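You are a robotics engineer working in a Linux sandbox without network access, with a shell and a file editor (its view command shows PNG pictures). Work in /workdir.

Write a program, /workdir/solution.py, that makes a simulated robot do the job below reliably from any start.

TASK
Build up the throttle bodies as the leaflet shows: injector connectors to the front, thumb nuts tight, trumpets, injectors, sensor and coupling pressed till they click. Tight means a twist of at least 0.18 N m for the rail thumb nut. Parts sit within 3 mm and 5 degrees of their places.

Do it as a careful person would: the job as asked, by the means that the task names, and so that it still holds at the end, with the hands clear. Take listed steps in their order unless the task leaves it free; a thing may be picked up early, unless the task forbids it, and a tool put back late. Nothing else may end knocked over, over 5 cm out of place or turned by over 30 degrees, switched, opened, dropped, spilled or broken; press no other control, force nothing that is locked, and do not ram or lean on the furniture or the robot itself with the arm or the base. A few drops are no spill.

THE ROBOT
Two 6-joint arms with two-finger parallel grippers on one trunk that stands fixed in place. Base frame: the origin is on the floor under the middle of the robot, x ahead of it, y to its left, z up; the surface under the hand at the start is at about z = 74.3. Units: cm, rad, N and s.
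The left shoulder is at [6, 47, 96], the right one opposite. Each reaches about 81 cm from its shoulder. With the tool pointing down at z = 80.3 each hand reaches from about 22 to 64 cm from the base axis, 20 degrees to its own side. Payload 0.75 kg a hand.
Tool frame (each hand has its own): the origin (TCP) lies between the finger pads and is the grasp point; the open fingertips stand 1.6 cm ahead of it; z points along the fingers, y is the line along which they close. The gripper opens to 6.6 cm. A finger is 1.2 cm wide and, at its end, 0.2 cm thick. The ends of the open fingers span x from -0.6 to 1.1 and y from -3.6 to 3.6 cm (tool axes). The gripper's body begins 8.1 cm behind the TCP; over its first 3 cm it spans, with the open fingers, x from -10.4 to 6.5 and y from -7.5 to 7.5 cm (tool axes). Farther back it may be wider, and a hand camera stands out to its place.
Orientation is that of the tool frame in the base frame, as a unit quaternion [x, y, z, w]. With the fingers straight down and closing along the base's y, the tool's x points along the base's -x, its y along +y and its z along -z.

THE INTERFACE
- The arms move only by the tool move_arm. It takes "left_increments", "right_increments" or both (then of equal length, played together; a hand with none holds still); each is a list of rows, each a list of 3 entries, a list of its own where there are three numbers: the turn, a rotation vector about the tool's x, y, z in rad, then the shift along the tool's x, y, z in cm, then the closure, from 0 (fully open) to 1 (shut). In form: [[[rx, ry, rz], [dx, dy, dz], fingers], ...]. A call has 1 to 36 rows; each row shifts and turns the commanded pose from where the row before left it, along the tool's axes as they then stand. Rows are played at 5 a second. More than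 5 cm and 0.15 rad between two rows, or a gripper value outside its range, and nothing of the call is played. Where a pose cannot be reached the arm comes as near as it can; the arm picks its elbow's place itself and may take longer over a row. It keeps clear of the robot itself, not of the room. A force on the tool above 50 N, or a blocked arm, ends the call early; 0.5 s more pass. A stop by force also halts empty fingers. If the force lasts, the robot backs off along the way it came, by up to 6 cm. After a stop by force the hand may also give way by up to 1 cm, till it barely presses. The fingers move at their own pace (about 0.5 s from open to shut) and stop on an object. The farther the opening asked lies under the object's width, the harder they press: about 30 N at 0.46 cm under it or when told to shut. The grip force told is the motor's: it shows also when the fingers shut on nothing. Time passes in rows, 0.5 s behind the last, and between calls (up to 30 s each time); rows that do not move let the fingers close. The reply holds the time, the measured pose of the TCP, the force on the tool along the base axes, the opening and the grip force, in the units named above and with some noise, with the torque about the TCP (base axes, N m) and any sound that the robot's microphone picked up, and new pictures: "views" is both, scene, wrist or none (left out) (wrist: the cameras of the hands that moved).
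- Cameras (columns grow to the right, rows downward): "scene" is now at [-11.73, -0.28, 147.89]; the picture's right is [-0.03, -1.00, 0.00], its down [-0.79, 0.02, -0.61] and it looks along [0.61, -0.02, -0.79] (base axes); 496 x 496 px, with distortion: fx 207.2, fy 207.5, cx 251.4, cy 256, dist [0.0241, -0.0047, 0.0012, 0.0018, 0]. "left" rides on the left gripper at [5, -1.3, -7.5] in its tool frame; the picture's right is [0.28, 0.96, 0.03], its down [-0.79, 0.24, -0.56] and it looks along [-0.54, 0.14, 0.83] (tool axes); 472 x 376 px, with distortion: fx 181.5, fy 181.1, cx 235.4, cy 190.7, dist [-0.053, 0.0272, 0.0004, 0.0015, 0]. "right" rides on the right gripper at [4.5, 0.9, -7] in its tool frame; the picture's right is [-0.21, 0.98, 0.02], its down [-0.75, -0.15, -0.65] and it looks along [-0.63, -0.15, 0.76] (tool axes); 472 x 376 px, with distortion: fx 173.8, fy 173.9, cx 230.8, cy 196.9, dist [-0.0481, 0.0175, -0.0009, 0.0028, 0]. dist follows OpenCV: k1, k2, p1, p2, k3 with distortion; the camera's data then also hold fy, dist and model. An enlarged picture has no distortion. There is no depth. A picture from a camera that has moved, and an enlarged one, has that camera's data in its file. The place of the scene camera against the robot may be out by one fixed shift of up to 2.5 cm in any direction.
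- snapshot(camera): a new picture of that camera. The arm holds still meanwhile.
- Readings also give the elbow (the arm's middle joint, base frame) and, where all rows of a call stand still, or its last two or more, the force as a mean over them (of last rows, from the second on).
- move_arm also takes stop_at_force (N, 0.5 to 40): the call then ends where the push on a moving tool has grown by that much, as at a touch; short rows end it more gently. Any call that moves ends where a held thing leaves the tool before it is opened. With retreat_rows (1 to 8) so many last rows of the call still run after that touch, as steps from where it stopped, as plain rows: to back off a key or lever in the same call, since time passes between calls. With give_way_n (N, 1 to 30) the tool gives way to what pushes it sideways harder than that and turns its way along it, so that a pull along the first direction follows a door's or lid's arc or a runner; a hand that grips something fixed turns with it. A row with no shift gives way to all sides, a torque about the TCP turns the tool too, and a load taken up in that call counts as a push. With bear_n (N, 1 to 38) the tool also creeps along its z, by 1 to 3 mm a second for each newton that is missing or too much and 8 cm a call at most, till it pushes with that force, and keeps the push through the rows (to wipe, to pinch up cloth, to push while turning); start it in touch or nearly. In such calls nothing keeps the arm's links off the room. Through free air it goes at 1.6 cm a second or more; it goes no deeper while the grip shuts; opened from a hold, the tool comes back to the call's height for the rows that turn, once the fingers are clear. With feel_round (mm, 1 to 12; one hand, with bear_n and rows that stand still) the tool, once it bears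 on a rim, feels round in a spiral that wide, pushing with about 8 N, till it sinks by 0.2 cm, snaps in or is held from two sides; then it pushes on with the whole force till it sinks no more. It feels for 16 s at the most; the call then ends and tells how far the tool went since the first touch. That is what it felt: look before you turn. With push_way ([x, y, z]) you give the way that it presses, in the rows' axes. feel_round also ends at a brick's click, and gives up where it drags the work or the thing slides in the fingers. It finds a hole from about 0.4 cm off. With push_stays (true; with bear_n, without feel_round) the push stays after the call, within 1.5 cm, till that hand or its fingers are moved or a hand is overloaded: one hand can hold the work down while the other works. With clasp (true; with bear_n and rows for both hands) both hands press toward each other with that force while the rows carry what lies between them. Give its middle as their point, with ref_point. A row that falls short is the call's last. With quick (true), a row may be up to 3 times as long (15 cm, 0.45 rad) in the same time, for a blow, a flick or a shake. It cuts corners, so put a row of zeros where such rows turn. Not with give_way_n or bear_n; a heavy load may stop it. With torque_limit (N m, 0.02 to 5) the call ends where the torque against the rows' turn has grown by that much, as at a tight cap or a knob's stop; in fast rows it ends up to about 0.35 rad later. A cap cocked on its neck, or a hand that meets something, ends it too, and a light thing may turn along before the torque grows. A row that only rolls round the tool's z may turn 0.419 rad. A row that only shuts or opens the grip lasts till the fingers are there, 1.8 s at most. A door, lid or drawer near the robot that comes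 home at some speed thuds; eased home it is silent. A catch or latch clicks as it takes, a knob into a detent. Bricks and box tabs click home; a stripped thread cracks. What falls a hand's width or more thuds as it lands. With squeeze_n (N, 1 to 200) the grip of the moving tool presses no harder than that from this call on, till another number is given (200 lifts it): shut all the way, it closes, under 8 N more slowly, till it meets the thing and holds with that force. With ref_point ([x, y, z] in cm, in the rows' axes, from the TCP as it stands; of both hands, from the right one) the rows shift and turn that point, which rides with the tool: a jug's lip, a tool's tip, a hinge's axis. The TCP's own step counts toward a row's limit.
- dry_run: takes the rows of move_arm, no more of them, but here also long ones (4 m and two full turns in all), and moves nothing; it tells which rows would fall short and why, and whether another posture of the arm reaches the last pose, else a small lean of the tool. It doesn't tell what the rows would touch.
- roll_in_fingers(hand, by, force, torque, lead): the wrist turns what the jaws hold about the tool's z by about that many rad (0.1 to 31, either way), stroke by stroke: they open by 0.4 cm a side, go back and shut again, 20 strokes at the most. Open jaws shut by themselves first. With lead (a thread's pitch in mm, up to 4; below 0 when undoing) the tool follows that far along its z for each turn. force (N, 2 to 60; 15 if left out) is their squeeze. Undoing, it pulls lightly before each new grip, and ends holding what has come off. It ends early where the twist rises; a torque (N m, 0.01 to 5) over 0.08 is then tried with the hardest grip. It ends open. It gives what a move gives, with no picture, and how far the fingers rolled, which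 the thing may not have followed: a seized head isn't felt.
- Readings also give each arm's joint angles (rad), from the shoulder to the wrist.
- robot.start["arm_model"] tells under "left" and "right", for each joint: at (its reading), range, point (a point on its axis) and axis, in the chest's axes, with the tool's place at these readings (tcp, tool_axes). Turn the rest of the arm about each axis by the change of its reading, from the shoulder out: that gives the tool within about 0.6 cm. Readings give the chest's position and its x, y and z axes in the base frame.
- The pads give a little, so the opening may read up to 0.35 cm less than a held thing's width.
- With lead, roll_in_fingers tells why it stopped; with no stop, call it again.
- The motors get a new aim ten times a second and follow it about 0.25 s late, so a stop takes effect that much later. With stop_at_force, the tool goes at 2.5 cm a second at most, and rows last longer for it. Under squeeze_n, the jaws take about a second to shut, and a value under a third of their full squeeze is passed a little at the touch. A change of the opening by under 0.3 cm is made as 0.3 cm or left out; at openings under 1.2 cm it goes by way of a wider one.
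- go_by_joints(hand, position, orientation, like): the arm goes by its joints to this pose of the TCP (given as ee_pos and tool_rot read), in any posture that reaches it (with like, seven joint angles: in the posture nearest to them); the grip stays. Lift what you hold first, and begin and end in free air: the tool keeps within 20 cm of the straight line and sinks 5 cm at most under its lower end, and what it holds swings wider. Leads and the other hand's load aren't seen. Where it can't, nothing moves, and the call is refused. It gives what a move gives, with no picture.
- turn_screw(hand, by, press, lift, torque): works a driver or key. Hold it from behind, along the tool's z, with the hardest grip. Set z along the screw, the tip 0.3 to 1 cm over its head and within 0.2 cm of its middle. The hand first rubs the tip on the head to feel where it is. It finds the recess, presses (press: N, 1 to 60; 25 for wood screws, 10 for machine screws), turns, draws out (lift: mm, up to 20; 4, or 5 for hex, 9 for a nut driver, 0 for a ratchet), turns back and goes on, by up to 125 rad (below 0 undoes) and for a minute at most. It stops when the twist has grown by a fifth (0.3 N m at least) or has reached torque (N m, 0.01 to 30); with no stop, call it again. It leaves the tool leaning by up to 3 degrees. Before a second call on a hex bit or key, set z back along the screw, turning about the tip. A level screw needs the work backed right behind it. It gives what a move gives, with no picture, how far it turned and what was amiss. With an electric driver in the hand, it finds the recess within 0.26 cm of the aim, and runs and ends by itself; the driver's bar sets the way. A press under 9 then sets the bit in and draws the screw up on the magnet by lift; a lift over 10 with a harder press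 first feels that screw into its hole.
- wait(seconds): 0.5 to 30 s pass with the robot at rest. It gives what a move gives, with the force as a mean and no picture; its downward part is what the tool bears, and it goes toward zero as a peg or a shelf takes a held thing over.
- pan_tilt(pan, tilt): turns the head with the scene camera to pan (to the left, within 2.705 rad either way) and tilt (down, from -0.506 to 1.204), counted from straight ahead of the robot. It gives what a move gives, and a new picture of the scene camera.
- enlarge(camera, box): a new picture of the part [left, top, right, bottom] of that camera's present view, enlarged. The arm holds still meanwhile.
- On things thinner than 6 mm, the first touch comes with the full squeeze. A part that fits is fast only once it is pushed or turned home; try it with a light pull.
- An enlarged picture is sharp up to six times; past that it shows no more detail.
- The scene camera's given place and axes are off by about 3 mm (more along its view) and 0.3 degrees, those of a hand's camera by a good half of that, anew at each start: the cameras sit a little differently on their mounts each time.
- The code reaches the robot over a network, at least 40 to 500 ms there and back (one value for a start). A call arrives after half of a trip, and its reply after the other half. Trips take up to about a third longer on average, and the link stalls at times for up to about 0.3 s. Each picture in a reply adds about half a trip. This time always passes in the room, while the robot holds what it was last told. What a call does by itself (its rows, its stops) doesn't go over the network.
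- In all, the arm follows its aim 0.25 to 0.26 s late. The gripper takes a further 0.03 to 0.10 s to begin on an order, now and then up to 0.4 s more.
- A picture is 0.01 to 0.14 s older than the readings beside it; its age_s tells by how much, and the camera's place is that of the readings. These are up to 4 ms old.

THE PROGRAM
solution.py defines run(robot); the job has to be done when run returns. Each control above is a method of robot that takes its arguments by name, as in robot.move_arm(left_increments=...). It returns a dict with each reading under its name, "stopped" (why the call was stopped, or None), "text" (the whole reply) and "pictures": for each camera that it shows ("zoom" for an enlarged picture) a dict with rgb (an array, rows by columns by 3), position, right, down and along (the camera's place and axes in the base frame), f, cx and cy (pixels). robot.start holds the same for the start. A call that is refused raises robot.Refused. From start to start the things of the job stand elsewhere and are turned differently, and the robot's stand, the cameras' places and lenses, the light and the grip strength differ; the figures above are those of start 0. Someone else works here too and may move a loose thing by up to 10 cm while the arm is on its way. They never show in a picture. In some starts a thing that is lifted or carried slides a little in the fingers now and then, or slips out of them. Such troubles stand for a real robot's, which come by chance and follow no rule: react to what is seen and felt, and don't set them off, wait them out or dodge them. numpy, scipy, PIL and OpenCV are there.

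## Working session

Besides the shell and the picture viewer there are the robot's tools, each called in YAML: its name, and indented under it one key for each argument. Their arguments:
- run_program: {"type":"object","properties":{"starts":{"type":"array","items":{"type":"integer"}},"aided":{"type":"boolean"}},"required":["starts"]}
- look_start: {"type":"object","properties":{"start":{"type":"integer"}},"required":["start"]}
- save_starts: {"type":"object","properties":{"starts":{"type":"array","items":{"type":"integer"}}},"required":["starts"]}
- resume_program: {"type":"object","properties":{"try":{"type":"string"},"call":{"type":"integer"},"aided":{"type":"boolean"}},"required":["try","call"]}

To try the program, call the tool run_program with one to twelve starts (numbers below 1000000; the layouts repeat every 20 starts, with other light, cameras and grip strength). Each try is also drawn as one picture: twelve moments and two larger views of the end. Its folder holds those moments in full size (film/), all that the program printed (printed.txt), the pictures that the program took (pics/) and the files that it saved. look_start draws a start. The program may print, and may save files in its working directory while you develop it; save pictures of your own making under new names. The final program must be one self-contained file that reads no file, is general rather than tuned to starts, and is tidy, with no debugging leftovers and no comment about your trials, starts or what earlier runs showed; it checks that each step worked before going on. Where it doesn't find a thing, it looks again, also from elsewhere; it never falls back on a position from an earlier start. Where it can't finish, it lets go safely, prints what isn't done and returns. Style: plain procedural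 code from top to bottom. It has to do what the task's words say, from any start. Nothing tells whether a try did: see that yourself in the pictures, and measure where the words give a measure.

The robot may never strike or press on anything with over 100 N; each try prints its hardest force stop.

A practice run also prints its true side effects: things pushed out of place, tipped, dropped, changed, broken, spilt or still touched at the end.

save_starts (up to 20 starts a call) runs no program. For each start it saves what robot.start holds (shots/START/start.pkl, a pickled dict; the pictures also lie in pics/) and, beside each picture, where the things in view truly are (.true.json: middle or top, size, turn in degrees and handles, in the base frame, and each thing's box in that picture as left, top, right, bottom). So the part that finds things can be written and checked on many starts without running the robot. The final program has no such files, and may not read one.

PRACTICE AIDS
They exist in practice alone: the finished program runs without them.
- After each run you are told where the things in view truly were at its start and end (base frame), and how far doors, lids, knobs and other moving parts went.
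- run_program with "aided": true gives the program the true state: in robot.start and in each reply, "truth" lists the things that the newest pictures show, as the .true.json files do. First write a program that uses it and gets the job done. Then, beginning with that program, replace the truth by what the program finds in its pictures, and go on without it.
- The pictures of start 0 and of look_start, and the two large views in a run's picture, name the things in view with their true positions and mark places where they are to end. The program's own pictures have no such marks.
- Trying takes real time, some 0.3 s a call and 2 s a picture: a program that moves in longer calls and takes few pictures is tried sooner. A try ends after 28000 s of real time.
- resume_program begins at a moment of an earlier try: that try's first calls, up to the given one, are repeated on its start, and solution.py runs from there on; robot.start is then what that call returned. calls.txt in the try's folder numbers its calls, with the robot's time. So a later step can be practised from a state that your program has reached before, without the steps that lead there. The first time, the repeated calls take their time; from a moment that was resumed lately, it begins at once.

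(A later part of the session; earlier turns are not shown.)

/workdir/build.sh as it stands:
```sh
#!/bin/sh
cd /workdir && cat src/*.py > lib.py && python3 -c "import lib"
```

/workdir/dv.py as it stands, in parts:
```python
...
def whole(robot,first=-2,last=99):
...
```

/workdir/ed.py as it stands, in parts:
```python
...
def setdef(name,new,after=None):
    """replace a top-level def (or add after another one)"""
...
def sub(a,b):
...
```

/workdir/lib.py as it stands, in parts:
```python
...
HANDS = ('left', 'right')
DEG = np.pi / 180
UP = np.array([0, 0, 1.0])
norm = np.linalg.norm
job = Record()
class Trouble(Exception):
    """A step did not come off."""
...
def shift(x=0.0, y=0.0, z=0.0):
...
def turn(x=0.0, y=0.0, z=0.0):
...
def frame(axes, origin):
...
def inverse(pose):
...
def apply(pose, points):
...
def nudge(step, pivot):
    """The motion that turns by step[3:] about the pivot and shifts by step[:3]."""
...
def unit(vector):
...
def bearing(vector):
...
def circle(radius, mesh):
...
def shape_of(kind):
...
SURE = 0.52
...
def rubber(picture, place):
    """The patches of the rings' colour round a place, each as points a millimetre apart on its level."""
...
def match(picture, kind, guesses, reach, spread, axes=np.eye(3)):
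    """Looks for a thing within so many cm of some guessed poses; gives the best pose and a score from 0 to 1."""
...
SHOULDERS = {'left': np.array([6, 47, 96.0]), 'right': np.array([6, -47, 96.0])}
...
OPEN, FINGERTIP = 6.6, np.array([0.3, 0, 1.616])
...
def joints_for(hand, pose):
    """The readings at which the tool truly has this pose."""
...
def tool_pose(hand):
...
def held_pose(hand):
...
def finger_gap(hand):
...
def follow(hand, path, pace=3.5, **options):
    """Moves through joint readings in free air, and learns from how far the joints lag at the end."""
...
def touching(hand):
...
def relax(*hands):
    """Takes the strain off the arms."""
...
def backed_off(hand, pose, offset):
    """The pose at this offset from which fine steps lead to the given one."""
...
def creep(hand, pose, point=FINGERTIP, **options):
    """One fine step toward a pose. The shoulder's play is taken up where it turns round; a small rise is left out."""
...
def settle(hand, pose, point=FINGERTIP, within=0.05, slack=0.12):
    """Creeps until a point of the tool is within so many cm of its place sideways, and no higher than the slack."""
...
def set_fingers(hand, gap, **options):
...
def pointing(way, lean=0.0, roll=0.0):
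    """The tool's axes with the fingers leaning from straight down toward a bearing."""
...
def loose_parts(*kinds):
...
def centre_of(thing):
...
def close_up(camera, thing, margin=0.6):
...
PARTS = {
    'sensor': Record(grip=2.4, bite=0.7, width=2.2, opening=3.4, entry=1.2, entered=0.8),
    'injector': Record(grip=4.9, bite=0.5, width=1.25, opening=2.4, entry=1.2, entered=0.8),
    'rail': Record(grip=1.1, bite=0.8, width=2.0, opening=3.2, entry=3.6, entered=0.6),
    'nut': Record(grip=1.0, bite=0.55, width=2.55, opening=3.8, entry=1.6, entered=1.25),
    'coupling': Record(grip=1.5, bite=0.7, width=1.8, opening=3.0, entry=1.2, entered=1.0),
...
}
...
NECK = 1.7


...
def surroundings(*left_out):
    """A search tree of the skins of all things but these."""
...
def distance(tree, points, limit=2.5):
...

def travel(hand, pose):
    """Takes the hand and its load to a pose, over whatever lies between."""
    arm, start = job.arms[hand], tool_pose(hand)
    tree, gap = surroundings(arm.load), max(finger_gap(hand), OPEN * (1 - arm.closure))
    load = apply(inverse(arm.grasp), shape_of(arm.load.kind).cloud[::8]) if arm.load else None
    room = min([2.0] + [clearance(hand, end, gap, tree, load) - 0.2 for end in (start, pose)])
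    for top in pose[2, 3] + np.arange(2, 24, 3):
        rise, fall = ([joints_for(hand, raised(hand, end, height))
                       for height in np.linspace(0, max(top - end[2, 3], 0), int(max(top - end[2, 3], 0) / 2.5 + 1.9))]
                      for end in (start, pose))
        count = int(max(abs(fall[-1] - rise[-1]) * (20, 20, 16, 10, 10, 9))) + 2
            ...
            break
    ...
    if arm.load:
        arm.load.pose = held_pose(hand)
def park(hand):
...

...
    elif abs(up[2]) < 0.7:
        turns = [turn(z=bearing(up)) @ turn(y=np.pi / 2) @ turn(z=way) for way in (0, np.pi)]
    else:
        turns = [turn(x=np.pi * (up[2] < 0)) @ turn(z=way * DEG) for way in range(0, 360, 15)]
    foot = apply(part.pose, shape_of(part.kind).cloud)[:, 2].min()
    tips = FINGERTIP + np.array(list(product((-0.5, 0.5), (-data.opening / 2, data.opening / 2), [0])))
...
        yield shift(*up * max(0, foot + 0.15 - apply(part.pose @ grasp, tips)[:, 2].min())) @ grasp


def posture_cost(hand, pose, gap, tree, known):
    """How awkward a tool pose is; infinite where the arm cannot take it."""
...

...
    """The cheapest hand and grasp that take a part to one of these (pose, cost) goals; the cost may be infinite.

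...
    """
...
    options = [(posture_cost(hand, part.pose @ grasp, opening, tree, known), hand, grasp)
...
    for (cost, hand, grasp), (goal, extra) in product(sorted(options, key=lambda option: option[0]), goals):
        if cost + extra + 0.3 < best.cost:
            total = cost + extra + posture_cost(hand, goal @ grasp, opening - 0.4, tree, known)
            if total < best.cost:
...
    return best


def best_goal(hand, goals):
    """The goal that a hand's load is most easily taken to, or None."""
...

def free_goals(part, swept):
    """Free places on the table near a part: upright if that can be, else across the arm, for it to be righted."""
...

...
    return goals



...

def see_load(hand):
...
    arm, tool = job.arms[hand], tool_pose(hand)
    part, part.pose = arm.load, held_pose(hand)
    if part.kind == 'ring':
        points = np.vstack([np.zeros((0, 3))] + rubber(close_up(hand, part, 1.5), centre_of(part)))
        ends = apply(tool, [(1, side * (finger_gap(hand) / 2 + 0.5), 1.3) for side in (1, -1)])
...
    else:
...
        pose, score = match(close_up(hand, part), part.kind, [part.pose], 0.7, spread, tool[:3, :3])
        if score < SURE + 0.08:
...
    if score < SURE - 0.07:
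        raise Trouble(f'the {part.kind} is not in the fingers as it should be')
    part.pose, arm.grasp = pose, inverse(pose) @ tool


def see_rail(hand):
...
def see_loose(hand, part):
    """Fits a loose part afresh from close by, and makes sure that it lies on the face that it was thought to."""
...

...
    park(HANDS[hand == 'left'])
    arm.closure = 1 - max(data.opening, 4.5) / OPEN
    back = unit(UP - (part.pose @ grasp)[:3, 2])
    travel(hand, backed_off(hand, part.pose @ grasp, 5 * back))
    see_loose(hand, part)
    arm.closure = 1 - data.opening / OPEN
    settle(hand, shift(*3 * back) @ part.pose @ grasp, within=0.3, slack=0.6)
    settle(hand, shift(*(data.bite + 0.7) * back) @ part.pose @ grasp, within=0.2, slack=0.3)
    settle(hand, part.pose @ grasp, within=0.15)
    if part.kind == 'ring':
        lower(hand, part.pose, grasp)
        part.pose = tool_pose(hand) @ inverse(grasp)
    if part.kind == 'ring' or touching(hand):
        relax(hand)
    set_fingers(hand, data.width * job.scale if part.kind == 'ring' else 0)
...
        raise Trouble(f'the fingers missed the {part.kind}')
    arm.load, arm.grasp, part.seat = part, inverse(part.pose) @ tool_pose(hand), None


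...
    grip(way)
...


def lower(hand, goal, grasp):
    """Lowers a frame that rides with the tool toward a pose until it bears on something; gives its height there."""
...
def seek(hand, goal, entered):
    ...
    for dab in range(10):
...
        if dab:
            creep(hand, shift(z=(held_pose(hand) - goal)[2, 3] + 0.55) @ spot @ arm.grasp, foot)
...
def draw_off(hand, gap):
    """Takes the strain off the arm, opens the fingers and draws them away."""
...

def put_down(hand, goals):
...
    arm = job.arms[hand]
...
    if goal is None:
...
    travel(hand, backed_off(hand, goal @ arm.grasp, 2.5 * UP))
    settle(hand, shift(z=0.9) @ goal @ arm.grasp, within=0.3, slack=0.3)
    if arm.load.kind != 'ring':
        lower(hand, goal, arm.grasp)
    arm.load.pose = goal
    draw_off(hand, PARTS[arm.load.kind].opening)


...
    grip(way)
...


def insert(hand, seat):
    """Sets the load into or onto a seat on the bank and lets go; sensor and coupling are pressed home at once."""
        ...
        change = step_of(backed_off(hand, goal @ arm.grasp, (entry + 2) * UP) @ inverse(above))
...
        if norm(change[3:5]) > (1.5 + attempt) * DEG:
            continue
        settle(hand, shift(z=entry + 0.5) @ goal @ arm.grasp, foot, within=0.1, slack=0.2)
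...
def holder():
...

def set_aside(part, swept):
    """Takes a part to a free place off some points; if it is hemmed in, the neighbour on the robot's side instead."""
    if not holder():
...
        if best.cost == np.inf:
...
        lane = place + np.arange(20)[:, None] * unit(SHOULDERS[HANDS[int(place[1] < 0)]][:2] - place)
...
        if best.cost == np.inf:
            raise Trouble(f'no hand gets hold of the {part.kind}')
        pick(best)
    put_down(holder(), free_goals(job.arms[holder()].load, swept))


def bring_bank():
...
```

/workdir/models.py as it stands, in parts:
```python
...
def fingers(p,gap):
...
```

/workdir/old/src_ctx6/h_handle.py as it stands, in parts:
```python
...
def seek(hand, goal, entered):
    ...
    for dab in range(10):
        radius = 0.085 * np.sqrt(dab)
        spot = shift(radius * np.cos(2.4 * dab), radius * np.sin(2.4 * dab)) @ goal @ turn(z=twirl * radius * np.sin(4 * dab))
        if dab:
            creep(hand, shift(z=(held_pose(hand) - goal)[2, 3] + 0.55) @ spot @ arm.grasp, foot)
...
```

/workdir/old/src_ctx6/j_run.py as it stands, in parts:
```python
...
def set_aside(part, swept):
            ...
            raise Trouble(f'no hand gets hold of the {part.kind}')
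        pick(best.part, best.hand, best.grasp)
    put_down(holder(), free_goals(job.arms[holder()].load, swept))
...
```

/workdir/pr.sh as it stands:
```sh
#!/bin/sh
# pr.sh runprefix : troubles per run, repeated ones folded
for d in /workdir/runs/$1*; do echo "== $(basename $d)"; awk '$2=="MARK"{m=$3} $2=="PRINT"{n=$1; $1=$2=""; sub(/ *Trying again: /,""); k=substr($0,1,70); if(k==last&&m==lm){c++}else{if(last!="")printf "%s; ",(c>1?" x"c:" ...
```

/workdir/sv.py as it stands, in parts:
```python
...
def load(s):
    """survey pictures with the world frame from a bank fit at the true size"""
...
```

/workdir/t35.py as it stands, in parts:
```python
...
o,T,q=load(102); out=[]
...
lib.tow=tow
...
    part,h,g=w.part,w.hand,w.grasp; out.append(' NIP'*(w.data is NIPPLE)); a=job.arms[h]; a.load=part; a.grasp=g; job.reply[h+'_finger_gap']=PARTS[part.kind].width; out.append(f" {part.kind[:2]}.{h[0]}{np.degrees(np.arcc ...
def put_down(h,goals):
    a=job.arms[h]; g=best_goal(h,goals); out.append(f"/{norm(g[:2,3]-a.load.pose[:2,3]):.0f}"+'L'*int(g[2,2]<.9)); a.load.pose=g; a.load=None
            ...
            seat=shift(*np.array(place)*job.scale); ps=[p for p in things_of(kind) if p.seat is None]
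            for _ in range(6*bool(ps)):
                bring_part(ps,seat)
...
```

View /workdir/tmp/a.png

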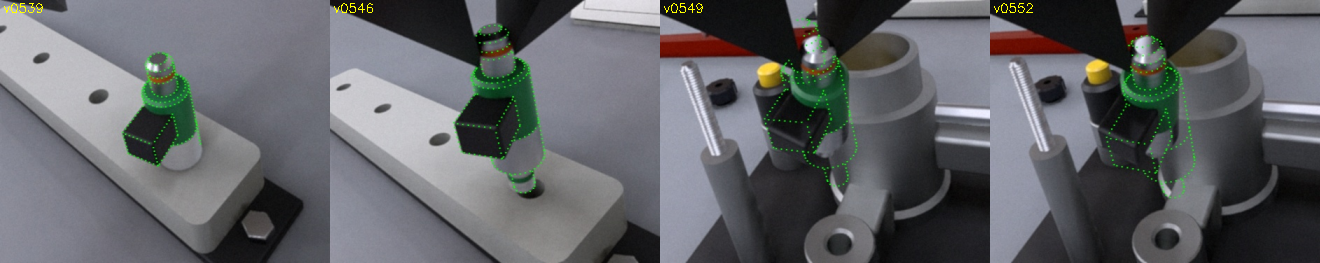

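```bash
cd /workdir && cp -r src old/src_ctx6 && grep -h "SEE see_load" runs/039*/trace.txt | awk '{k=$5; q=$NF; a[k]=a[k]" "q} END{for(k in a)print k,a[k]}' | python3 -c "
import sys,numpy as np
for l in sys.stdin:
    w=l.split(); v=np.array(w[1:],float); print(w[0],len(v),np.percentile(v,[0,5,25,50,100]).round(2))"
cat > e1.py <<'E'
from ed import *
sub("NECK = 1.7\n","NIPPLE = Record(grip=2.7, bite=0.4, width=0.8, opening=2.4, entry=0)\nNECK = 1.7\n")
sub("def travel(hand, pose):","def travel(hand, pose, lift=2):")
sub("np.arange(2, 24, 3)","np.arange(lift, 24, 3)")
setdef('grasps','''
def grasps(part, data, most_lean):
    """Ways to hold a part, as tool poses in its frame."""
    up = part.pose[2, :3]
    if data is PARTS['rail']:
        turns = [shift(x=aside * job.scale) @ turn(x=-np.arctan2(up[1], up[2])) @ turn(z=way)
                 for aside, way in product((-2.2, 2.2), (0, np.pi))]
    elif abs(up[2]) < 0.7:
        turns = [turn(z=bearing(up)) @ turn(y=np.pi / 2) @ turn(z=way) for way in (0, np.pi)]
    else:
        turns = [turn(x=np.pi * (up[2] < 0)) @ turn(z=way * DEG) for way in range(0, 360, 15)]
    foot = apply(part.pose, shape_of(part.kind).cloud)[:, 2].min()
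    tips = FINGERTIP + np.array(list(product((-0.5, 0.5), (-data.opening / 2, data.opening / 2), [0])))
    for axes, lean in product(turns, range(-16, most_lean + 1, 8)):
        grasp = shift(z=data.grip * job.scale) @ axes @ pointing(0, lean * DEG) @ shift(*(data.bite * UP - FINGERTIP))
        yield shift(*up * max(0, foot + 0.15 - apply(part.pose @ grasp, tips)[:, 2].min())) @ grasp
''')
setdef('plan','''
def plan(part, goals, far=False):
    """The cheapest hand and grasp that take a part to one of these (pose, cost) goals; the cost may be infinite.

    To be fetched from afar, the rail may be taken by its nipple and a ring with leaning fingers.
    """
    data = NIPPLE if part.kind == 'rail' and far else PARTS[part.kind]
    tree, known, opening = surroundings(part), {}, max(data.opening, data.width)
    best = Record(cost=np.inf)
    options = [(posture_cost(hand, part.pose @ grasp, opening, tree, known), hand, grasp)
               for hand, grasp in product(HANDS, grasps(part, data, 16 if part.kind == 'ring' and not far else 56))]
    for (cost, hand, grasp), (goal, extra) in product(sorted(options, key=lambda option: option[0]), goals):
        if cost + extra + 0.3 < best.cost:
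            total = cost + extra + posture_cost(hand, goal @ grasp, opening - 0.4, tree, known)
            if total < best.cost:
                best = Record(part=part, data=data, hand=hand, grasp=grasp, goal=goal, cost=total)
    return best
''')
setdef('tow_goals','''
def tow_goals(part):
    """The places a hand's breadth nearer to a shoulder to which a part has a free way over the table."""
    tree, cloud, goals = surroundings(part), apply(part.pose, shape_of(part.kind).cloud[::20]), []
    for way, length in product(circle(12, 3), (7, 12)):
        step = np.r_[length * way, 0]
        before, after = (min(norm((centre_of(part) + share * step - SHOULDERS[hand])[:2]) for hand in HANDS)
                         for share in (0, 1))
        if after < before - 3 and all(distance(tree, cloud + k / 5 * step) > 0.4 * k for k in range(1, 6)):
            goals.append((shift(*step) @ part.pose, after / 4))
    return goals
''',after='free_goals')
setdef('see_load','''
def see_load(hand):
    """Fits the held part afresh, since it may have slid or swung in the fingers. A ring has to show outside both."""
    arm, tool = job.arms[hand], tool_pose(hand)
    part, part.pose = arm.load, held_pose(hand)
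    if part.kind == 'ring':
        points = np.vstack([np.zeros((0, 3))] + rubber(close_up(hand, part, 1.5), centre_of(part)))
        ends = apply(tool, [(1, side * (finger_gap(hand) / 2 + 0.5), 1.3) for side in (1, -1)])
        pose, score = part.pose, all(np.sum(norm((points - end)[:, :2], axis=1) < 0.6) > 10 for end in ends)
    else:
        spread = [0.25, 0.1, 0.25, 0.015, 0.1, 0.05]
        pose, score = match(close_up(hand, part), part.kind, [part.pose], 0.7, spread, tool[:3, :3])
        if score < SURE + 0.08:
            swings = [nudge(np.r_[0, 0, 0, angle * DEG * tool[:3, 1]], apply(tool, (0.3, 0, 1))) @ part.pose
                      for angle in sorted(range(-48, 49, 8), key=abs)]
            swung, better = match(close_up(hand, part, 1.5), part.kind, swings, 1.5, spread, tool[:3, :3])
            if better > score + 0.05:
                pose, score = swung, better
    if score < SURE - 0.07:
        raise Trouble(f'the {part.kind} is not in the fingers as it should be')
    part.pose, arm.grasp = pose, inverse(pose) @ tool
''')
setdef('pick','''
def grip(way):
    """Takes hold of a part in a planned way, after a look at it from above."""
    part, data, hand, grasp, arm = way.part, way.data, way.hand, way.grasp, job.arms[way.hand]
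    park(HANDS[hand == 'left'])
    arm.closure = 1 - max(data.opening, 4.5) / OPEN
    back = unit(UP - (part.pose @ grasp)[:3, 2])
    travel(hand, backed_off(hand, part.pose @ grasp, 5 * back))
    see_loose(hand, part)
    arm.closure = 1 - data.opening / OPEN
    settle(hand, shift(*3 * back) @ part.pose @ grasp, within=0.3, slack=0.6)
    settle(hand, shift(*(data.bite + 0.7) * back) @ part.pose @ grasp, within=0.2, slack=0.3)
    settle(hand, part.pose @ grasp, within=0.15)
    if part.kind == 'ring':
        lower(hand, part.pose, grasp)
        part.pose = tool_pose(hand) @ inverse(grasp)
    if part.kind == 'ring' or touching(hand):
        relax(hand)
    set_fingers(hand, data.width * job.scale if part.kind == 'ring' else 0)
    if abs(finger_gap(hand) + 0.15 - data.width * job.scale) > 0.55 or finger_gap(hand) < 0.3:
        raise Trouble(f'the fingers missed the {part.kind}')
    arm.load, arm.grasp, part.seat = part, inverse(part.pose) @ tool_pose(hand), None


def pick(way):
    """Grips a part, lifts it and checks that it came along."""
    grip(way)
    creep(way.hand, shift(z=4 if way.part.kind == 'ring' else max(2.5, way.data.entry + 1)) @ tool_pose(way.hand))
    see_load(way.hand)
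''')
setdef('put_down','''
def put_down(hand, goals):
    """Sets the load down on the table; as it hangs in the fingers, if the arm cannot bring it into any goal's pose."""
    arm = job.arms[hand]
    as_held = shift(z=job.table - apply(arm.load.pose, shape_of(arm.load.kind).cloud)[:, 2].min()) @ arm.load.pose
    goal = best_goal(hand, goals + [(shift(*(pose - as_held)[:2, 3]) @ as_held, cost + 50) for pose, cost in goals])
    if goal is None:
        raise Trouble(f'there is no free place for the {arm.load.kind}')
    travel(hand, backed_off(hand, goal @ arm.grasp, 2.5 * UP))
    settle(hand, shift(z=0.9) @ goal @ arm.grasp, within=0.3, slack=0.3)
    if arm.load.kind != 'ring':
        lower(hand, goal, arm.grasp)
    arm.load.pose = goal
    draw_off(hand, PARTS[arm.load.kind].opening)


def tow(way):
    """Draws a far ring nearer just over the table, since leaning fingers keep no safe hold of it."""
    step = (way.goal - way.part.pose)[:3, 3]
    grip(way)
    start = tool_pose(way.hand)
    follow(way.hand, [joints_for(way.hand, shift(*k / 8 * step + min(k, 2) * 0.4 * UP) @ start) for k in range(1, 9)])
    way.part.pose = way.goal
    draw_off(way.hand, way.data.opening)
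''')
sub("def travel(hand, pose, lift=2):","def travel(hand, pose):")
sub("np.arange(lift, 24, 3)","np.arange(2, 24, 3)")
sub('''        if norm(change[3:5]) > (1.5 + attempt) * DEG:
''','''        if norm(change[3:]) > 8 * DEG and best_goal(hand, [(goal, 0)]) is None:
            raise Trouble(f'the {part.kind} has swung in the fingers')
        if norm(change[3:5]) > (1.5 + attempt) * DEG:
''')
sub('''        radius = 0.085 * np.sqrt(dab)
        spot = shift(radius * np.cos(2.4 * dab), radius * np.sin(2.4 * dab)) @ goal @ turn(z=twirl * radius * np.sin(4 * dab))
''','''        x, y, arc = 0.085 * np.sqrt(dab) * np.array([np.cos(2.4 * dab), np.sin(2.4 * dab), np.sin(4 * dab)])
        spot = shift(x, y) @ goal @ turn(z=twirl * arc)
''')
setdef('set_aside','''
def set_aside(part, swept):
    """Takes a part to a free place off some points; if it is hemmed in, the neighbour on the robot's side instead."""
    if not holder():
        best, place = plan(part, free_goals(part, swept)), centre_of(part)[:2]
        if best.cost == np.inf:
            best = plan(part, tow_goals(part) if part.kind == 'ring' else free_goals(part, swept), far=True)
            if best.cost < np.inf and part.kind == 'ring':
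                return tow(best)
        lane = place + np.arange(20)[:, None] * unit(SHOULDERS[HANDS[int(place[1] < 0)]][:2] - place)
        for other in sorted(loose_parts(), key=lambda thing: norm(centre_of(thing)[:2] - lane[6])):
            near = norm(centre_of(other)[:2] - lane[6]) < shape_of(other.kind).radius + 14
            if best.cost == np.inf and near and other is not part:
                swept = np.vstack([swept, lane])
                best = plan(other, free_goals(other, swept))
        if best.cost == np.inf:
            raise Trouble(f'no hand gets hold of the {part.kind}')
        pick(best)
    put_down(holder(), free_goals(job.arms[holder()].load, swept))
''')
sub("pick(best.part, best.hand, best.grasp)","pick(best)")
E
python3 e1.py && ./build.sh && python3 - <<'E'
s=open('/workdir/t35.py').read()
s=s.replace("def pick(part,h,g):\n    a=job.arms[h];","def tow(w): out.append(f' TOW.{w.hand[0]}{np.degrees(np.arccos(-(w.part.pose@w.grasp)[2,2])):.0f}/{norm(w.goal[:2,3]-w.part.pose[:2,3]):.0f}'); w.part.pose=w.goal\nlib.tow=tow\ndef pick(w):\n    part,h,g=w.part,w.hand,w.grasp; out.append(' NIP'*(w.data is NIPPLE)); a=job.arms[h];").replace("range(4*bool","range(6*bool")
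open('/workdir/t35.py','w').write(s)
E
nproc; for g in "0 1 2 3 4" "5 6 7 8 9" "10 11 12 13 14" "15 16 17 18 19"; do python3 t35.py $g > "tmp/p_${g// /_}.txt" 2>&1 & done; wait; cat tmp/p_*.txt | sort -n | sed -E 's/ [a-z]{2}\.[lr](0|8|16)( |$)/ /g;s/ [a-z]{2}\.[lr](0|8|16)( |$)/ /g' | cut -c1-200
```

```text
nut 53 [0.59 0.59 0.61 0.63 0.77]
rail 31 [0.58 0.64 0.72 0.79 0.85]
long 6 [0.54 0.57 0.67 0.72 0.72]
short 9 [0.61 0.63 0.66 0.78 0.85]
sensor 38 [0.78 0.8  0.83 0.84 0.9 ]
coupling 28 [0.68 0.69 0.74 0.77 0.8 ]
injector 64 [0.39 0.65 0.71 0.74 0.83]
2
0  co.l0/6 ri.l0/25 ri.r0/23 d0 | in.l24 nu.l24 ri.r16 17
1  sh.r8/12 co.l0/7 ri.r0/24 d0 | in.l16 nu.l24 TOW.r40/7 sh.r0 19
2  co.l0/19L ri.r0/12 d0 | in.l0 nu.l24 co.l40 sh.r16 sh.r24 16
3  ri.l0/22 ri.r0/16 d0 | in.l0 nu.l24 ri.r16 17
4  co.l0/18 ri.r0/21 d0 | in.l0 NIP ra.l32/18 nu.l24 ri.r16 17
5  co.l0/16 d0 | in.l0 nu.l24 ri.r16 15
6  co.l8/36L ri.r0/27 d0 | in.l24 in.l24 in.r40 nu.l24 co.l40 sh.r16 15
7  co.l8/16 ra.l0/12 nu.l0/15 ri.r0/25 d0 | in.l24 nu.l24 ri.r8 19
8  co.l0/6 nu.l0/11 ri.r0/29 d0 | in.l0 co.l0 sh.r16 20
9  co.l0/13 ri.r0/9 d0 | in.l24 co.l0 TOW.r24/12 sh.r0 14
10  co.l0/8 ri.r0/20 d0 | in.l16 nu.l24 TOW.r32/12 sh.r0 17
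11  co.l0/7 ra.l0/10 ri.r0/5 d0 | in.l24 nu.l24 lo.r8/14 TOW.r32/12 sh.r0 20
12  ri.l8/22 d0 | in.l24 nu.l24 TOW.r32/12 sh.r24 13
13  co.l0/22 nu.l0/6 ri.r0/17 d0 | in.l24 ra.r32 nu.l24 ri.r8 18
14  co.l0/18 nu.l0/9 ri.r0/6 d0 | in.l24 in.l32 nu.l24 lo.r8/15 TOW.r32/7 sh.r0 18
15  ri.r0/20 d0 | in.l0 ra.l24 ri.r16 lo.r16 16
16  ra.l8/16 d0 | in.l16 nu.l24 lo.r0/9 TOW.r32/7 sh.r32 14
17  co.l0/17 d0 | in.l0 nu.l24 TOW.r48/12 lo.r8/12 TOW.r24/12 sh.r16 17
18  nu.l0/8 nu.l0/9 ri.r0/21 d0 | in.l0 nu.l24 co.l40 TOW.r24/12 sh.r0 21
19  co.l0/13L ri.l0/23 d0 | in.l0 nu.l24 co.l40 sh.r16 17
```

```bash
cd /workdir && cat > wrap.py <<'E'
import sys; sys.path.insert(0,'/workdir')
from dv import *
def run(robot): whole(robot)
E
cp wrap.py solution.py; df -h /workdir | tail -1; du -sh runs
```

```text
/dev/vda        252G  4.7G   77G   6% /
3.2G	runs
```

run_program:
  starts: [221,222,224,226,231,233,236,237]

```text
start 221: the program ran to its end; ended at 1869 s after 944 calls; force stops 0; side effects: none; picture: runs/042_start221/film.png
truly, at the start (base frame, cm): trumpet seal ring middle [72.9, -27.1, 73.7]; trumpet seal ring middle [30.0, 1.5, 73.7]; trumpet seal ring middle [37.7, -31.8, 73.7]; fuel rail middle [56.4, 37.5, 74.9], turned -105.0 degrees; short intake trumpet middle [54.0, -12.8, 75.3], turned 34.0 degrees; green injector middle [63.8, 38.9, 76.5], turned -95.0 degrees; long intake trumpet middle [51.2, -42.9, 76.3], turned 177.0 degrees; green injector middle [63.3, 34.3, 76.5], turned -95.0 degrees; short intake trumpet middle [54.4, -24.6, 75.3], turned 98.0 degrees; green injector middle [62.9, 29.7, 76.5], turned -95.0 degrees; air pressure sensor middle [64.7, 43.5, 75.9], turned -95.0 degrees; fuel coupling middle [40.5, 19.6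, 75.0], turned 81.0 degrees; rail thumb nut middle [46.9, 26.4, 74.1], turned 93.0 degrees; rail thumb nut middle [49.0, 39.8, 74.1], turned 84.0 degrees; throttle body bank middle [54.5, 8.1, 78.3], turned -90.0 degrees
truly, at the end (base frame, cm): trumpet seal ring middle [72.9, -27.1, 73.7]; trumpet seal ring middle [34.4, -21.2, 73.7]; trumpet seal ring middle [42.0, -29.2, 73.7]; fuel rail middle [34.5, 0.6, 81.4], turned 90.0 degrees; short intake trumpet middle [46.0, -21.1, 75.3], turned 33.0 degrees; green injector middle [33.9, 0.6, 78.3], turned -94.0 degrees; long intake trumpet middle [51.2, -42.9, 76.3], turned 177.0 degrees; green injector middle [33.9, 7.9, 78.3], turned -90.0 degrees; short intake trumpet middle [54.4, -24.6, 75.3], turned 98.0 degrees; green injector middle [33.9, -6.8, 78.3], turned -90.0 degrees; air pressure sensor middle [40.6, 13.3, 77.7], turned 58.0 degrees; fuel coupling middle [34.5, 0.6, 83.4], turned 111.0 degrees; rail thumb nut middle [34.5, -10.6, 82.5], turned -52.0 degrees; rail thumb nut middle [34.4, 11.7, 82.5], turned -82.0 degrees
FAILED 8 ring
done 944 real 2267 cpu 88

start 222: the program ran to its end; ended at 1571 s after 915 calls; force stops 0; side effects: none; picture: runs/042_start222/film.png
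truly, at the start (base frame, cm): trumpet seal ring middle [50.6, -39.7, 75.2]; trumpet seal ring middle [37.6, -14.5, 75.2]; trumpet seal ring middle [31.5, -35.1, 75.2]; fuel rail middle [54.5, 43.5, 76.4], turned -10.0 degrees; short intake trumpet middle [60.5, -14.4, 76.8], turned -10.0 degrees; green injector middle [58.9, 30.5, 78.1], turned -95.0 degrees; long intake trumpet middle [44.5, -47.0, 77.9], turned 97.0 degrees; green injector middle [58.4, 25.8, 78.1], turned -95.0 degrees; short intake trumpet middle [49.5, -25.2, 76.8], turned 92.0 degrees; green injector middle [58.0, 21.2, 78.1], turned -95.0 degrees; air pressure sensor middle [59.8, 35.1, 77.5], turned -95.0 degrees; fuel coupling middle [32.7, 16.3, 75.8], turned -39.0 degrees; rail thumb nut middle [32.6, 20.9, 75.6], turned 93.0 degrees; rail thumb nut middle [35.2, 38.0, 75.6], turned -89.0 degrees; throttle body bank middle [48.7, -0.3, 79.9], turned -89.0 degrees
truly, at the end (base frame, cm): trumpet seal ring middle [50.6, -39.7, 75.2]; trumpet seal ring middle [40.0, -24.7, 75.2]; trumpet seal ring middle [44.0, -32.4, 75.2]; fuel rail middle [32.1, 1.8, 83.0], turned -90.0 degrees; short intake trumpet middle [60.5, -14.4, 76.8], turned -10.0 degrees; green injector middle [31.5, 9.2, 79.8], turned -89.0 degrees; long intake trumpet middle [44.5, -47.0, 77.9], turned 97.0 degrees; green injector middle [31.6, 1.8, 79.8], turned -87.0 degrees; short intake trumpet middle [49.5, -25.2, 76.8], turned 92.0 degrees; green injector middle [31.7, -5.5, 79.8], turned -90.0 degrees; air pressure sensor middle [38.2, 14.7, 79.3], turned -119.0 degrees; fuel coupling middle [32.1, 1.8, 85.1], turned 47.0 degrees; rail thumb nut middle [32.0, 13.1, 84.2], turned -13.0 degrees; rail thumb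 nut middle [32.2, -9.4, 84.2], turned 98.0 degrees
FAILED 8 ring
done 915 real 1994 cpu 84

start 224: the program ran to its end; ended at 1615 s after 877 calls; force stops 0; side effects: none; picture: runs/042_start224/film.png
truly, at the start (base frame, cm): trumpet seal ring middle [34.6, -5.9, 74.5]; trumpet seal ring middle [63.0, -24.9, 74.5]; trumpet seal ring middle [52.6, -43.3, 74.5]; fuel rail middle [68.9, 21.7, 75.7], turned 76.0 degrees; short intake trumpet middle [52.1, -28.6, 76.1], turned 15.0 degrees; green injector middle [57.0, 27.7, 77.3], turned -89.0 degrees; long intake trumpet middle [67.1, -32.7, 77.1], turned 94.0 degrees; green injector middle [57.1, 23.1, 77.3], turned -89.0 degrees; short intake trumpet middle [54.3, -35.1, 76.1], turned 75.0 degrees; green injector middle [57.2, 18.5, 77.3], turned -89.0 degrees; air pressure sensor middle [57.4, 32.3, 76.8], turned -89.0 degrees; fuel coupling middle [35.7, 6.0, 75.8], turned 136.0 degrees; rail thumb nut middle [35.0, 22.7, 74.9], turned 83.0 degrees; rail thumb nut middle [35.3, 28.3, 74.9], turned 99.0 degrees; throttle body bank middle [51.2, -6.0, 79.1], turned -44.0 degrees
truly, at the end (base frame, cm): trumpet seal ring middle [37.6, 5.2, 80.4]; trumpet seal ring middle [38.0, -9.2, 80.4]; trumpet seal ring middle [37.6, -1.8, 80.4]; fuel rail middle [32.2, -2.2, 82.2], turned 92.0 degrees; short intake trumpet middle [37.9, -9.2, 82.8], turned 73.0 degrees; green injector middle [31.6, 5.1, 79.1], turned -89.0 degrees; long intake trumpet middle [37.7, -2.0, 83.8], turned 125.0 degrees; green injector middle [31.8, -2.1, 79.1], turned -88.0 degrees; short intake trumpet middle [37.5, 5.3, 82.8], turned 170.0 degrees; air pressure sensor middle [38.1, 10.6, 78.5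], turned -147.0 degrees; fuel coupling middle [32.2, -2.2, 84.2], turned 47.0 degrees; rail thumb nut middle [32.7, -13.2, 83.3], turned 52.0 degrees; rail thumb nut middle [32.0, 8.9, 83.3], turned 6.0 degrees
done 877 real 2088 cpu 67

start 226: the program ran to its end; ended at 1060 s after 676 calls; force stops 0; side effects: none; picture: runs/042_start226/film.png
truly, at the start (base frame, cm): trumpet seal ring middle [31.0, -11.4, 75.3]; trumpet seal ring middle [54.8, -44.9, 75.3]; trumpet seal ring middle [57.2, -34.7, 75.3]; fuel rail middle [52.5, 9.9, 76.5], turned -83.0 degrees; short intake trumpet middle [52.7, -65.7, 76.8], turned 135.0 degrees; green injector middle [58.9, 10.6, 78.0], turned -96.0 degrees; long intake trumpet middle [45.2, -44.8, 77.8], turned 78.0 degrees; green injector middle [58.4, 6.2, 78.0], turned -96.0 degrees; short intake trumpet middle [52.7, -56.3, 76.8], turned 89.0 degrees; green injector middle [57.9, 1.8, 78.0], turned -96.0 degrees; air pressure sensor middle [59.9, 14.9, 77.5], turned -96.0 degrees; fuel coupling middle [32.2, -4.7, 75.8], turned -91.0 degrees; rail thumb nut middle [47.1, 9.4, 75.7], turned 78.0 degrees; rail thumb nut middle [43.7, 18.8, 75.7], turned 79.0 degrees; throttle body bank middle [48.2, -20.5, 79.8], turned -96.0 degrees
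truly, at the end (base frame, cm): trumpet seal ring middle [36.3, -42.4, 75.3]; trumpet seal ring middle [54.8, -44.9, 75.3]; trumpet seal ring middle [57.2, -34.7, 75.3]; fuel rail middle [44.6, 26.4, 76.5], turned -29.0 degrees; short intake trumpet middle [52.7, -65.7, 76.8], turned 135.0 degrees; green injector middle [32.0, -7.7, 79.7], turned -91.0 degrees; long intake trumpet middle [45.2, -44.8, 77.8], turned 78.0 degrees; green injector middle [32.2, -0.8, 79.7], turned -74.0 degrees; short intake trumpet middle [52.7, -56.3, 76.8], turned 89.0 degrees; green injector middle [57.9, 1.8, 78.0], turned -96.0 degrees; air pressure sensor middle [39.0, 11.4, 79.2], turned -103.0 degrees; fuel coupling middle [32.5, -30.1, 75.8], turned -143.0 degrees; rail thumb nut middle [36.6, 22.5, 75.7], turned 79.0 degrees; rail thumb nut middle [43.7, 18.8, 75.7], turned 79.0 degrees
FAILED 2 injector
done 676 real 1214 cpu 107

start 231: the program ran to its end; ended at 1600 s after 931 calls; force stops 1, the hardest at 56 N; side effects: none; picture: runs/042_start231/film.png
truly, at the start (base frame, cm): trumpet seal ring middle [40.4, -21.1, 73.6]; trumpet seal ring middle [64.4, -48.4, 73.6]; trumpet seal ring middle [70.4, -25.7, 73.6]; fuel rail middle [38.5, 16.6, 74.8], turned -73.0 degrees; short intake trumpet middle [45.1, -54.7, 75.2], turned 51.0 degrees; green injector middle [58.9, 26.0, 76.4], turned -90.0 degrees; long intake trumpet middle [61.1, -29.0, 76.2], turned -48.0 degrees; green injector middle [58.8, 21.6, 76.4], turned -90.0 degrees; short intake trumpet middle [54.8, -43.0, 75.2], turned 100.0 degrees; green injector middle [58.8, 17.2, 76.4], turned -90.0 degrees; air pressure sensor middle [59.4, 30.5, 75.8], turned -90.0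 degrees; fuel coupling middle [44.2, 15.3, 74.9], turned 95.0 degrees; rail thumb nut middle [53.9, 23.4, 74.0], turned 108.0 degrees; rail thumb nut middle [50.5, 29.2, 74.0], turned 52.0 degrees; throttle body bank middle [52.1, -6.3, 78.1], turned -91.0 degrees
truly, at the end (base frame, cm): trumpet seal ring middle [34.1, 3.6, 74.6]; trumpet seal ring middle [37.3, 6.9, 79.2]; trumpet seal ring middle [70.4, -25.7, 73.6]; fuel rail middle [32.3, 0.0, 81.1], turned -89.0 degrees; short intake trumpet middle [45.1, -54.7, 75.2], turned 51.0 degrees; green injector middle [31.8, -0.1, 78.0], turned -90.0 degrees; long intake trumpet middle [61.1, -29.0, 76.2], turned -48.0 degrees; green injector middle [31.9, -7.1, 78.0], turned -89.0 degrees; short intake trumpet middle [54.8, -43.0, 75.2], turned 100.0 degrees; green injector middle [31.7, 7.0, 78.0], turned -90.0 degrees; air pressure sensor middle [38.0, 12.2, 77.5], turned -150.0 degrees; fuel coupling middle [32.3, 0.0, 83.0], turned 63.0 degrees; rail thumb nut middle [32.1, 10.7, 82.1], turned 171.0 degrees; rail thumb nut middle [32.5, -10.8, 82.1], turned 125.0 degrees
FAILED 8 ring
done 931 real 2219 cpu 64

start 233: the program ran to its end; ended at 1725 s after 1045 calls; force stops 0; side effects: none; picture: runs/042_start233/film.png
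truly, at the start (base frame, cm): trumpet seal ring middle [28.7, -21.1, 73.8]; trumpet seal ring middle [34.3, -13.5, 73.8]; trumpet seal ring middle [40.2, -62.4, 73.8]; fuel rail middle [65.2, -9.4, 74.9], turned 45.0 degrees; short intake trumpet middle [61.0, -55.6, 75.3], turned 97.0 degrees; green injector middle [59.1, 17.8, 76.5], turned -97.0 degrees; long intake trumpet middle [53.9, -38.8, 76.3], turned 78.0 degrees; green injector middle [58.5, 13.4, 76.5], turned -97.0 degrees; short intake trumpet middle [55.2, -50.0, 75.3], turned 87.0 degrees; green injector middle [58.0, 9.0, 76.5], turned -97.0 degrees; air pressure sensor middle [60.1, 22.1, 76.0], turned -97.0 degrees; fuel coupling middle [32.5, 1.2, 75.0], turned 72.0 degrees; rail thumb nut middle [41.7, 14.3, 74.2], turned 160.0 degrees; rail thumb nut middle [50.8, 26.4, 74.2], turned 88.0 degrees; throttle body bank middle [48.8, -12.4, 78.3], turned -100.0 degrees
truly, at the end (base frame, cm): trumpet seal ring middle [28.7, -21.1, 73.8]; trumpet seal ring middle [34.7, -30.8, 73.8]; trumpet seal ring middle [41.6, 7.8, 73.8]; fuel rail middle [31.0, -0.6, 81.2], turned 88.0 degrees; short intake trumpet middle [61.0, -55.6, 75.3], turned 97.0 degrees; green injector middle [30.3, -7.6, 78.2], turned -92.0 degrees; long intake trumpet middle [53.9, -38.8, 76.3], turned 78.0 degrees; green injector middle [30.6, -0.5, 78.2], turned -92.0 degrees; short intake trumpet middle [55.2, -50.0, 75.3], turned 87.0 degrees; green injector middle [30.9, 6.5, 78.2], turned -91.0 degrees; air pressure sensor middle [37.5, 11.4, 77.6], turned -126.0 degrees; fuel coupling middle [31.0, -0.6, 83.2], turned 40.0 degrees; rail thumb nut middle [31.5, 10.2, 82.3], turned -66.0 degrees; rail thumb nut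 middle [30.7, -11.3, 82.3], turned -141.0 degrees
FAILED 8 ring
done 1045 real 2207 cpu 64

start 236: the program ran to its end; ended at 1865 s after 1042 calls; force stops 0; side effects: none; picture: runs/042_start236/film.png
truly, at the start (base frame, cm): trumpet seal ring middle [37.6, -25.0, 74.7]; trumpet seal ring middle [70.0, -24.6, 74.7]; trumpet seal ring middle [45.0, -19.9, 74.7]; fuel rail middle [41.1, 10.5, 75.9], turned -62.0 degrees; short intake trumpet middle [67.4, -14.7, 76.3], turned -75.0 degrees; green injector middle [64.4, 38.0, 77.6], turned -91.0 degrees; long intake trumpet middle [58.4, -32.4, 77.4], turned 117.0 degrees; green injector middle [64.3, 33.4, 77.6], turned -91.0 degrees; short intake trumpet middle [57.3, -22.1, 76.3], turned 120.0 degrees; green injector middle [64.3, 28.8, 77.6], turned -91.0 degrees; air pressure sensor middle [65.0, 42.6, 77.0], turned -91.0 degrees; fuel coupling middle [59.8, 28.9, 76.0], turned 120.0 degrees; rail thumb nut middle [56.6, 24.3, 75.1], turned 95.0 degrees; rail thumb nut middle [48.3, 33.0, 75.1], turned -132.0 degrees; throttle body bank middle [57.7, 5.4, 79.4], turned -60.0 degrees
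truly, at the end (base frame, cm): trumpet seal ring middle [38.3, -0.1, 80.7]; trumpet seal ring middle [38.3, -7.5, 80.7]; trumpet seal ring middle [37.9, 6.9, 80.7]; fuel rail middle [32.8, -0.5, 82.5], turned -88.0 degrees; short intake trumpet middle [38.5, -7.5, 83.1], turned 11.0 degrees; green injector middle [32.3, -0.4, 79.3], turned -88.0 degrees; long intake trumpet middle [38.2, -0.2, 84.1], turned -173.0 degrees; short intake trumpet middle [38.0, 7.1, 83.1], turned 151.0 degrees; green injector middle [32.1, 6.9, 79.3], turned -90.0 degrees; air pressure sensor middle [38.6, 12.5, 78.7], turned -90.0 degrees; fuel coupling middle [32.8, -0.5, 84.5], turned 2.0 degrees; rail thumb nut middle [33.2, -11.6, 83.6], turned -160.0 degrees; rail thumb nut middle [32.5, 10.7, 83.6], turned -29.0 degrees
done 1042 real 2417 cpu 71

start 237: the program ran to its end; ended at 1782 s after 944 calls; force stops 0; side effects: none; picture: runs/042_start237/film.png
truly, at the start (base frame, cm): trumpet seal ring middle [40.7, -26.9, 74.4]; trumpet seal ring middle [66.3, -11.2, 74.4]; trumpet seal ring middle [67.1, -21.3, 74.4]; fuel rail middle [52.1, 30.8, 75.7], turned 100.0 degrees; short intake trumpet middle [69.4, -46.8, 76.1], turned -37.0 degrees; green injector middle [58.0, 29.5, 77.3], turned -85.0 degrees; long intake trumpet middle [58.6, -22.7, 77.1], turned -49.0 degrees; green injector middle [58.4, 24.8, 77.3], turned -85.0 degrees; short intake trumpet middle [59.4, -34.6, 76.1], turned 111.0 degrees; green injector middle [58.8, 20.2, 77.3], turned -85.0 degrees; air pressure sensor middle [58.2, 34.2, 76.7], turned -85.0 degrees; fuel coupling middle [38.9, 10.0, 75.8], turned 79.0 degrees; rail thumb nut middle [35.6, 22.7, 74.8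], turned 74.0 degrees; rail thumb nut middle [47.7, 21.0, 74.8], turned 82.0 degrees; throttle body bank middle [54.2, -4.5, 79.2], turned -116.0 degrees
truly, at the end (base frame, cm): trumpet seal ring middle [43.5, -28.4, 74.4]; trumpet seal ring middle [66.3, -11.2, 74.4]; trumpet seal ring middle [67.1, -21.3, 74.4]; fuel rail middle [32.7, 1.5, 82.3], turned 89.0 degrees; short intake trumpet middle [69.4, -46.8, 76.1], turned -37.0 degrees; green injector middle [32.1, -5.8, 79.1], turned -92.0 degrees; long intake trumpet middle [58.6, -22.7, 77.1], turned -49.0 degrees; green injector middle [32.2, 1.6, 79.1], turned -91.0 degrees; short intake trumpet middle [59.4, -34.6, 76.1], turned 111.0 degrees; green injector middle [32.4, 9.0, 79.1], turned -92.0 degrees; air pressure sensor middle [39.2, 14.3, 78.5], turned -116.0 degrees; fuel coupling middle [32.7, 1.5, 84.3], turned 12.0 degrees; rail thumb nut middle [32.5, -9.7, 83.4], turned 160.0 degrees; rail thumb nut middle [33.0, 12.8, 83.4], turned 113.0 degrees
FAILED 8 ring
done 944 real 2244 cpu 72
```

```bash
cd /workdir; ./pr.sh 042 400; python3 rl.py 042; grep -h "MARK 7" runs/042*/trace.txt | tr '\n' ' '
```

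```text
== 042_start221
[-2]107 the short trumpet is not where it was
== 042_start222
== 042_start224
== 042_start226
[-2]191 a move was stopped: stopped in row 17 (left hand): the held thing left; [-2]226 a move was stopped: stopped in row 21 (right hand): the held thing lef
== 042_start231
[7]755 a move was stopped: stopped in row 4 (right hand): the force on the to
== 042_start233
== 042_start236
[10]794 the bank is not where it was x10
== 042_start237
[3]318 the rail is not where it was
042_start221 174:1 677:1 698:0 719:0 740:1 762:0 780:0 801:1 821:0 841:1 859:1 877:0 897:0 917:1 937:1
042_start222 146:0 648:0 669:1 689:0 709:0 729:0 748:0 770:0 790:0 810:1 829:0 849:1 869:0 887:0 908:0
042_start224 114:0 642:15 672:6 S 718:15
042_start226 171:0
042_start231 147:0 641:15 S S S S S S S S S S S
042_start233 140:0 770:16 S S S S S S S S S S S S S
042_start236 584:14 S 634:6 725:13 S S
042_start237 655:0 676:0 695:1 718:0 738:1 763:0 785:0 805:2 828:0 849:1 871:0 894:1 915:0 936:1
662 MARK 7 633 MARK 7 626 MARK 7 623 MARK 7 754 MARK 7 569 MARK 7 639 MARK 7 
```

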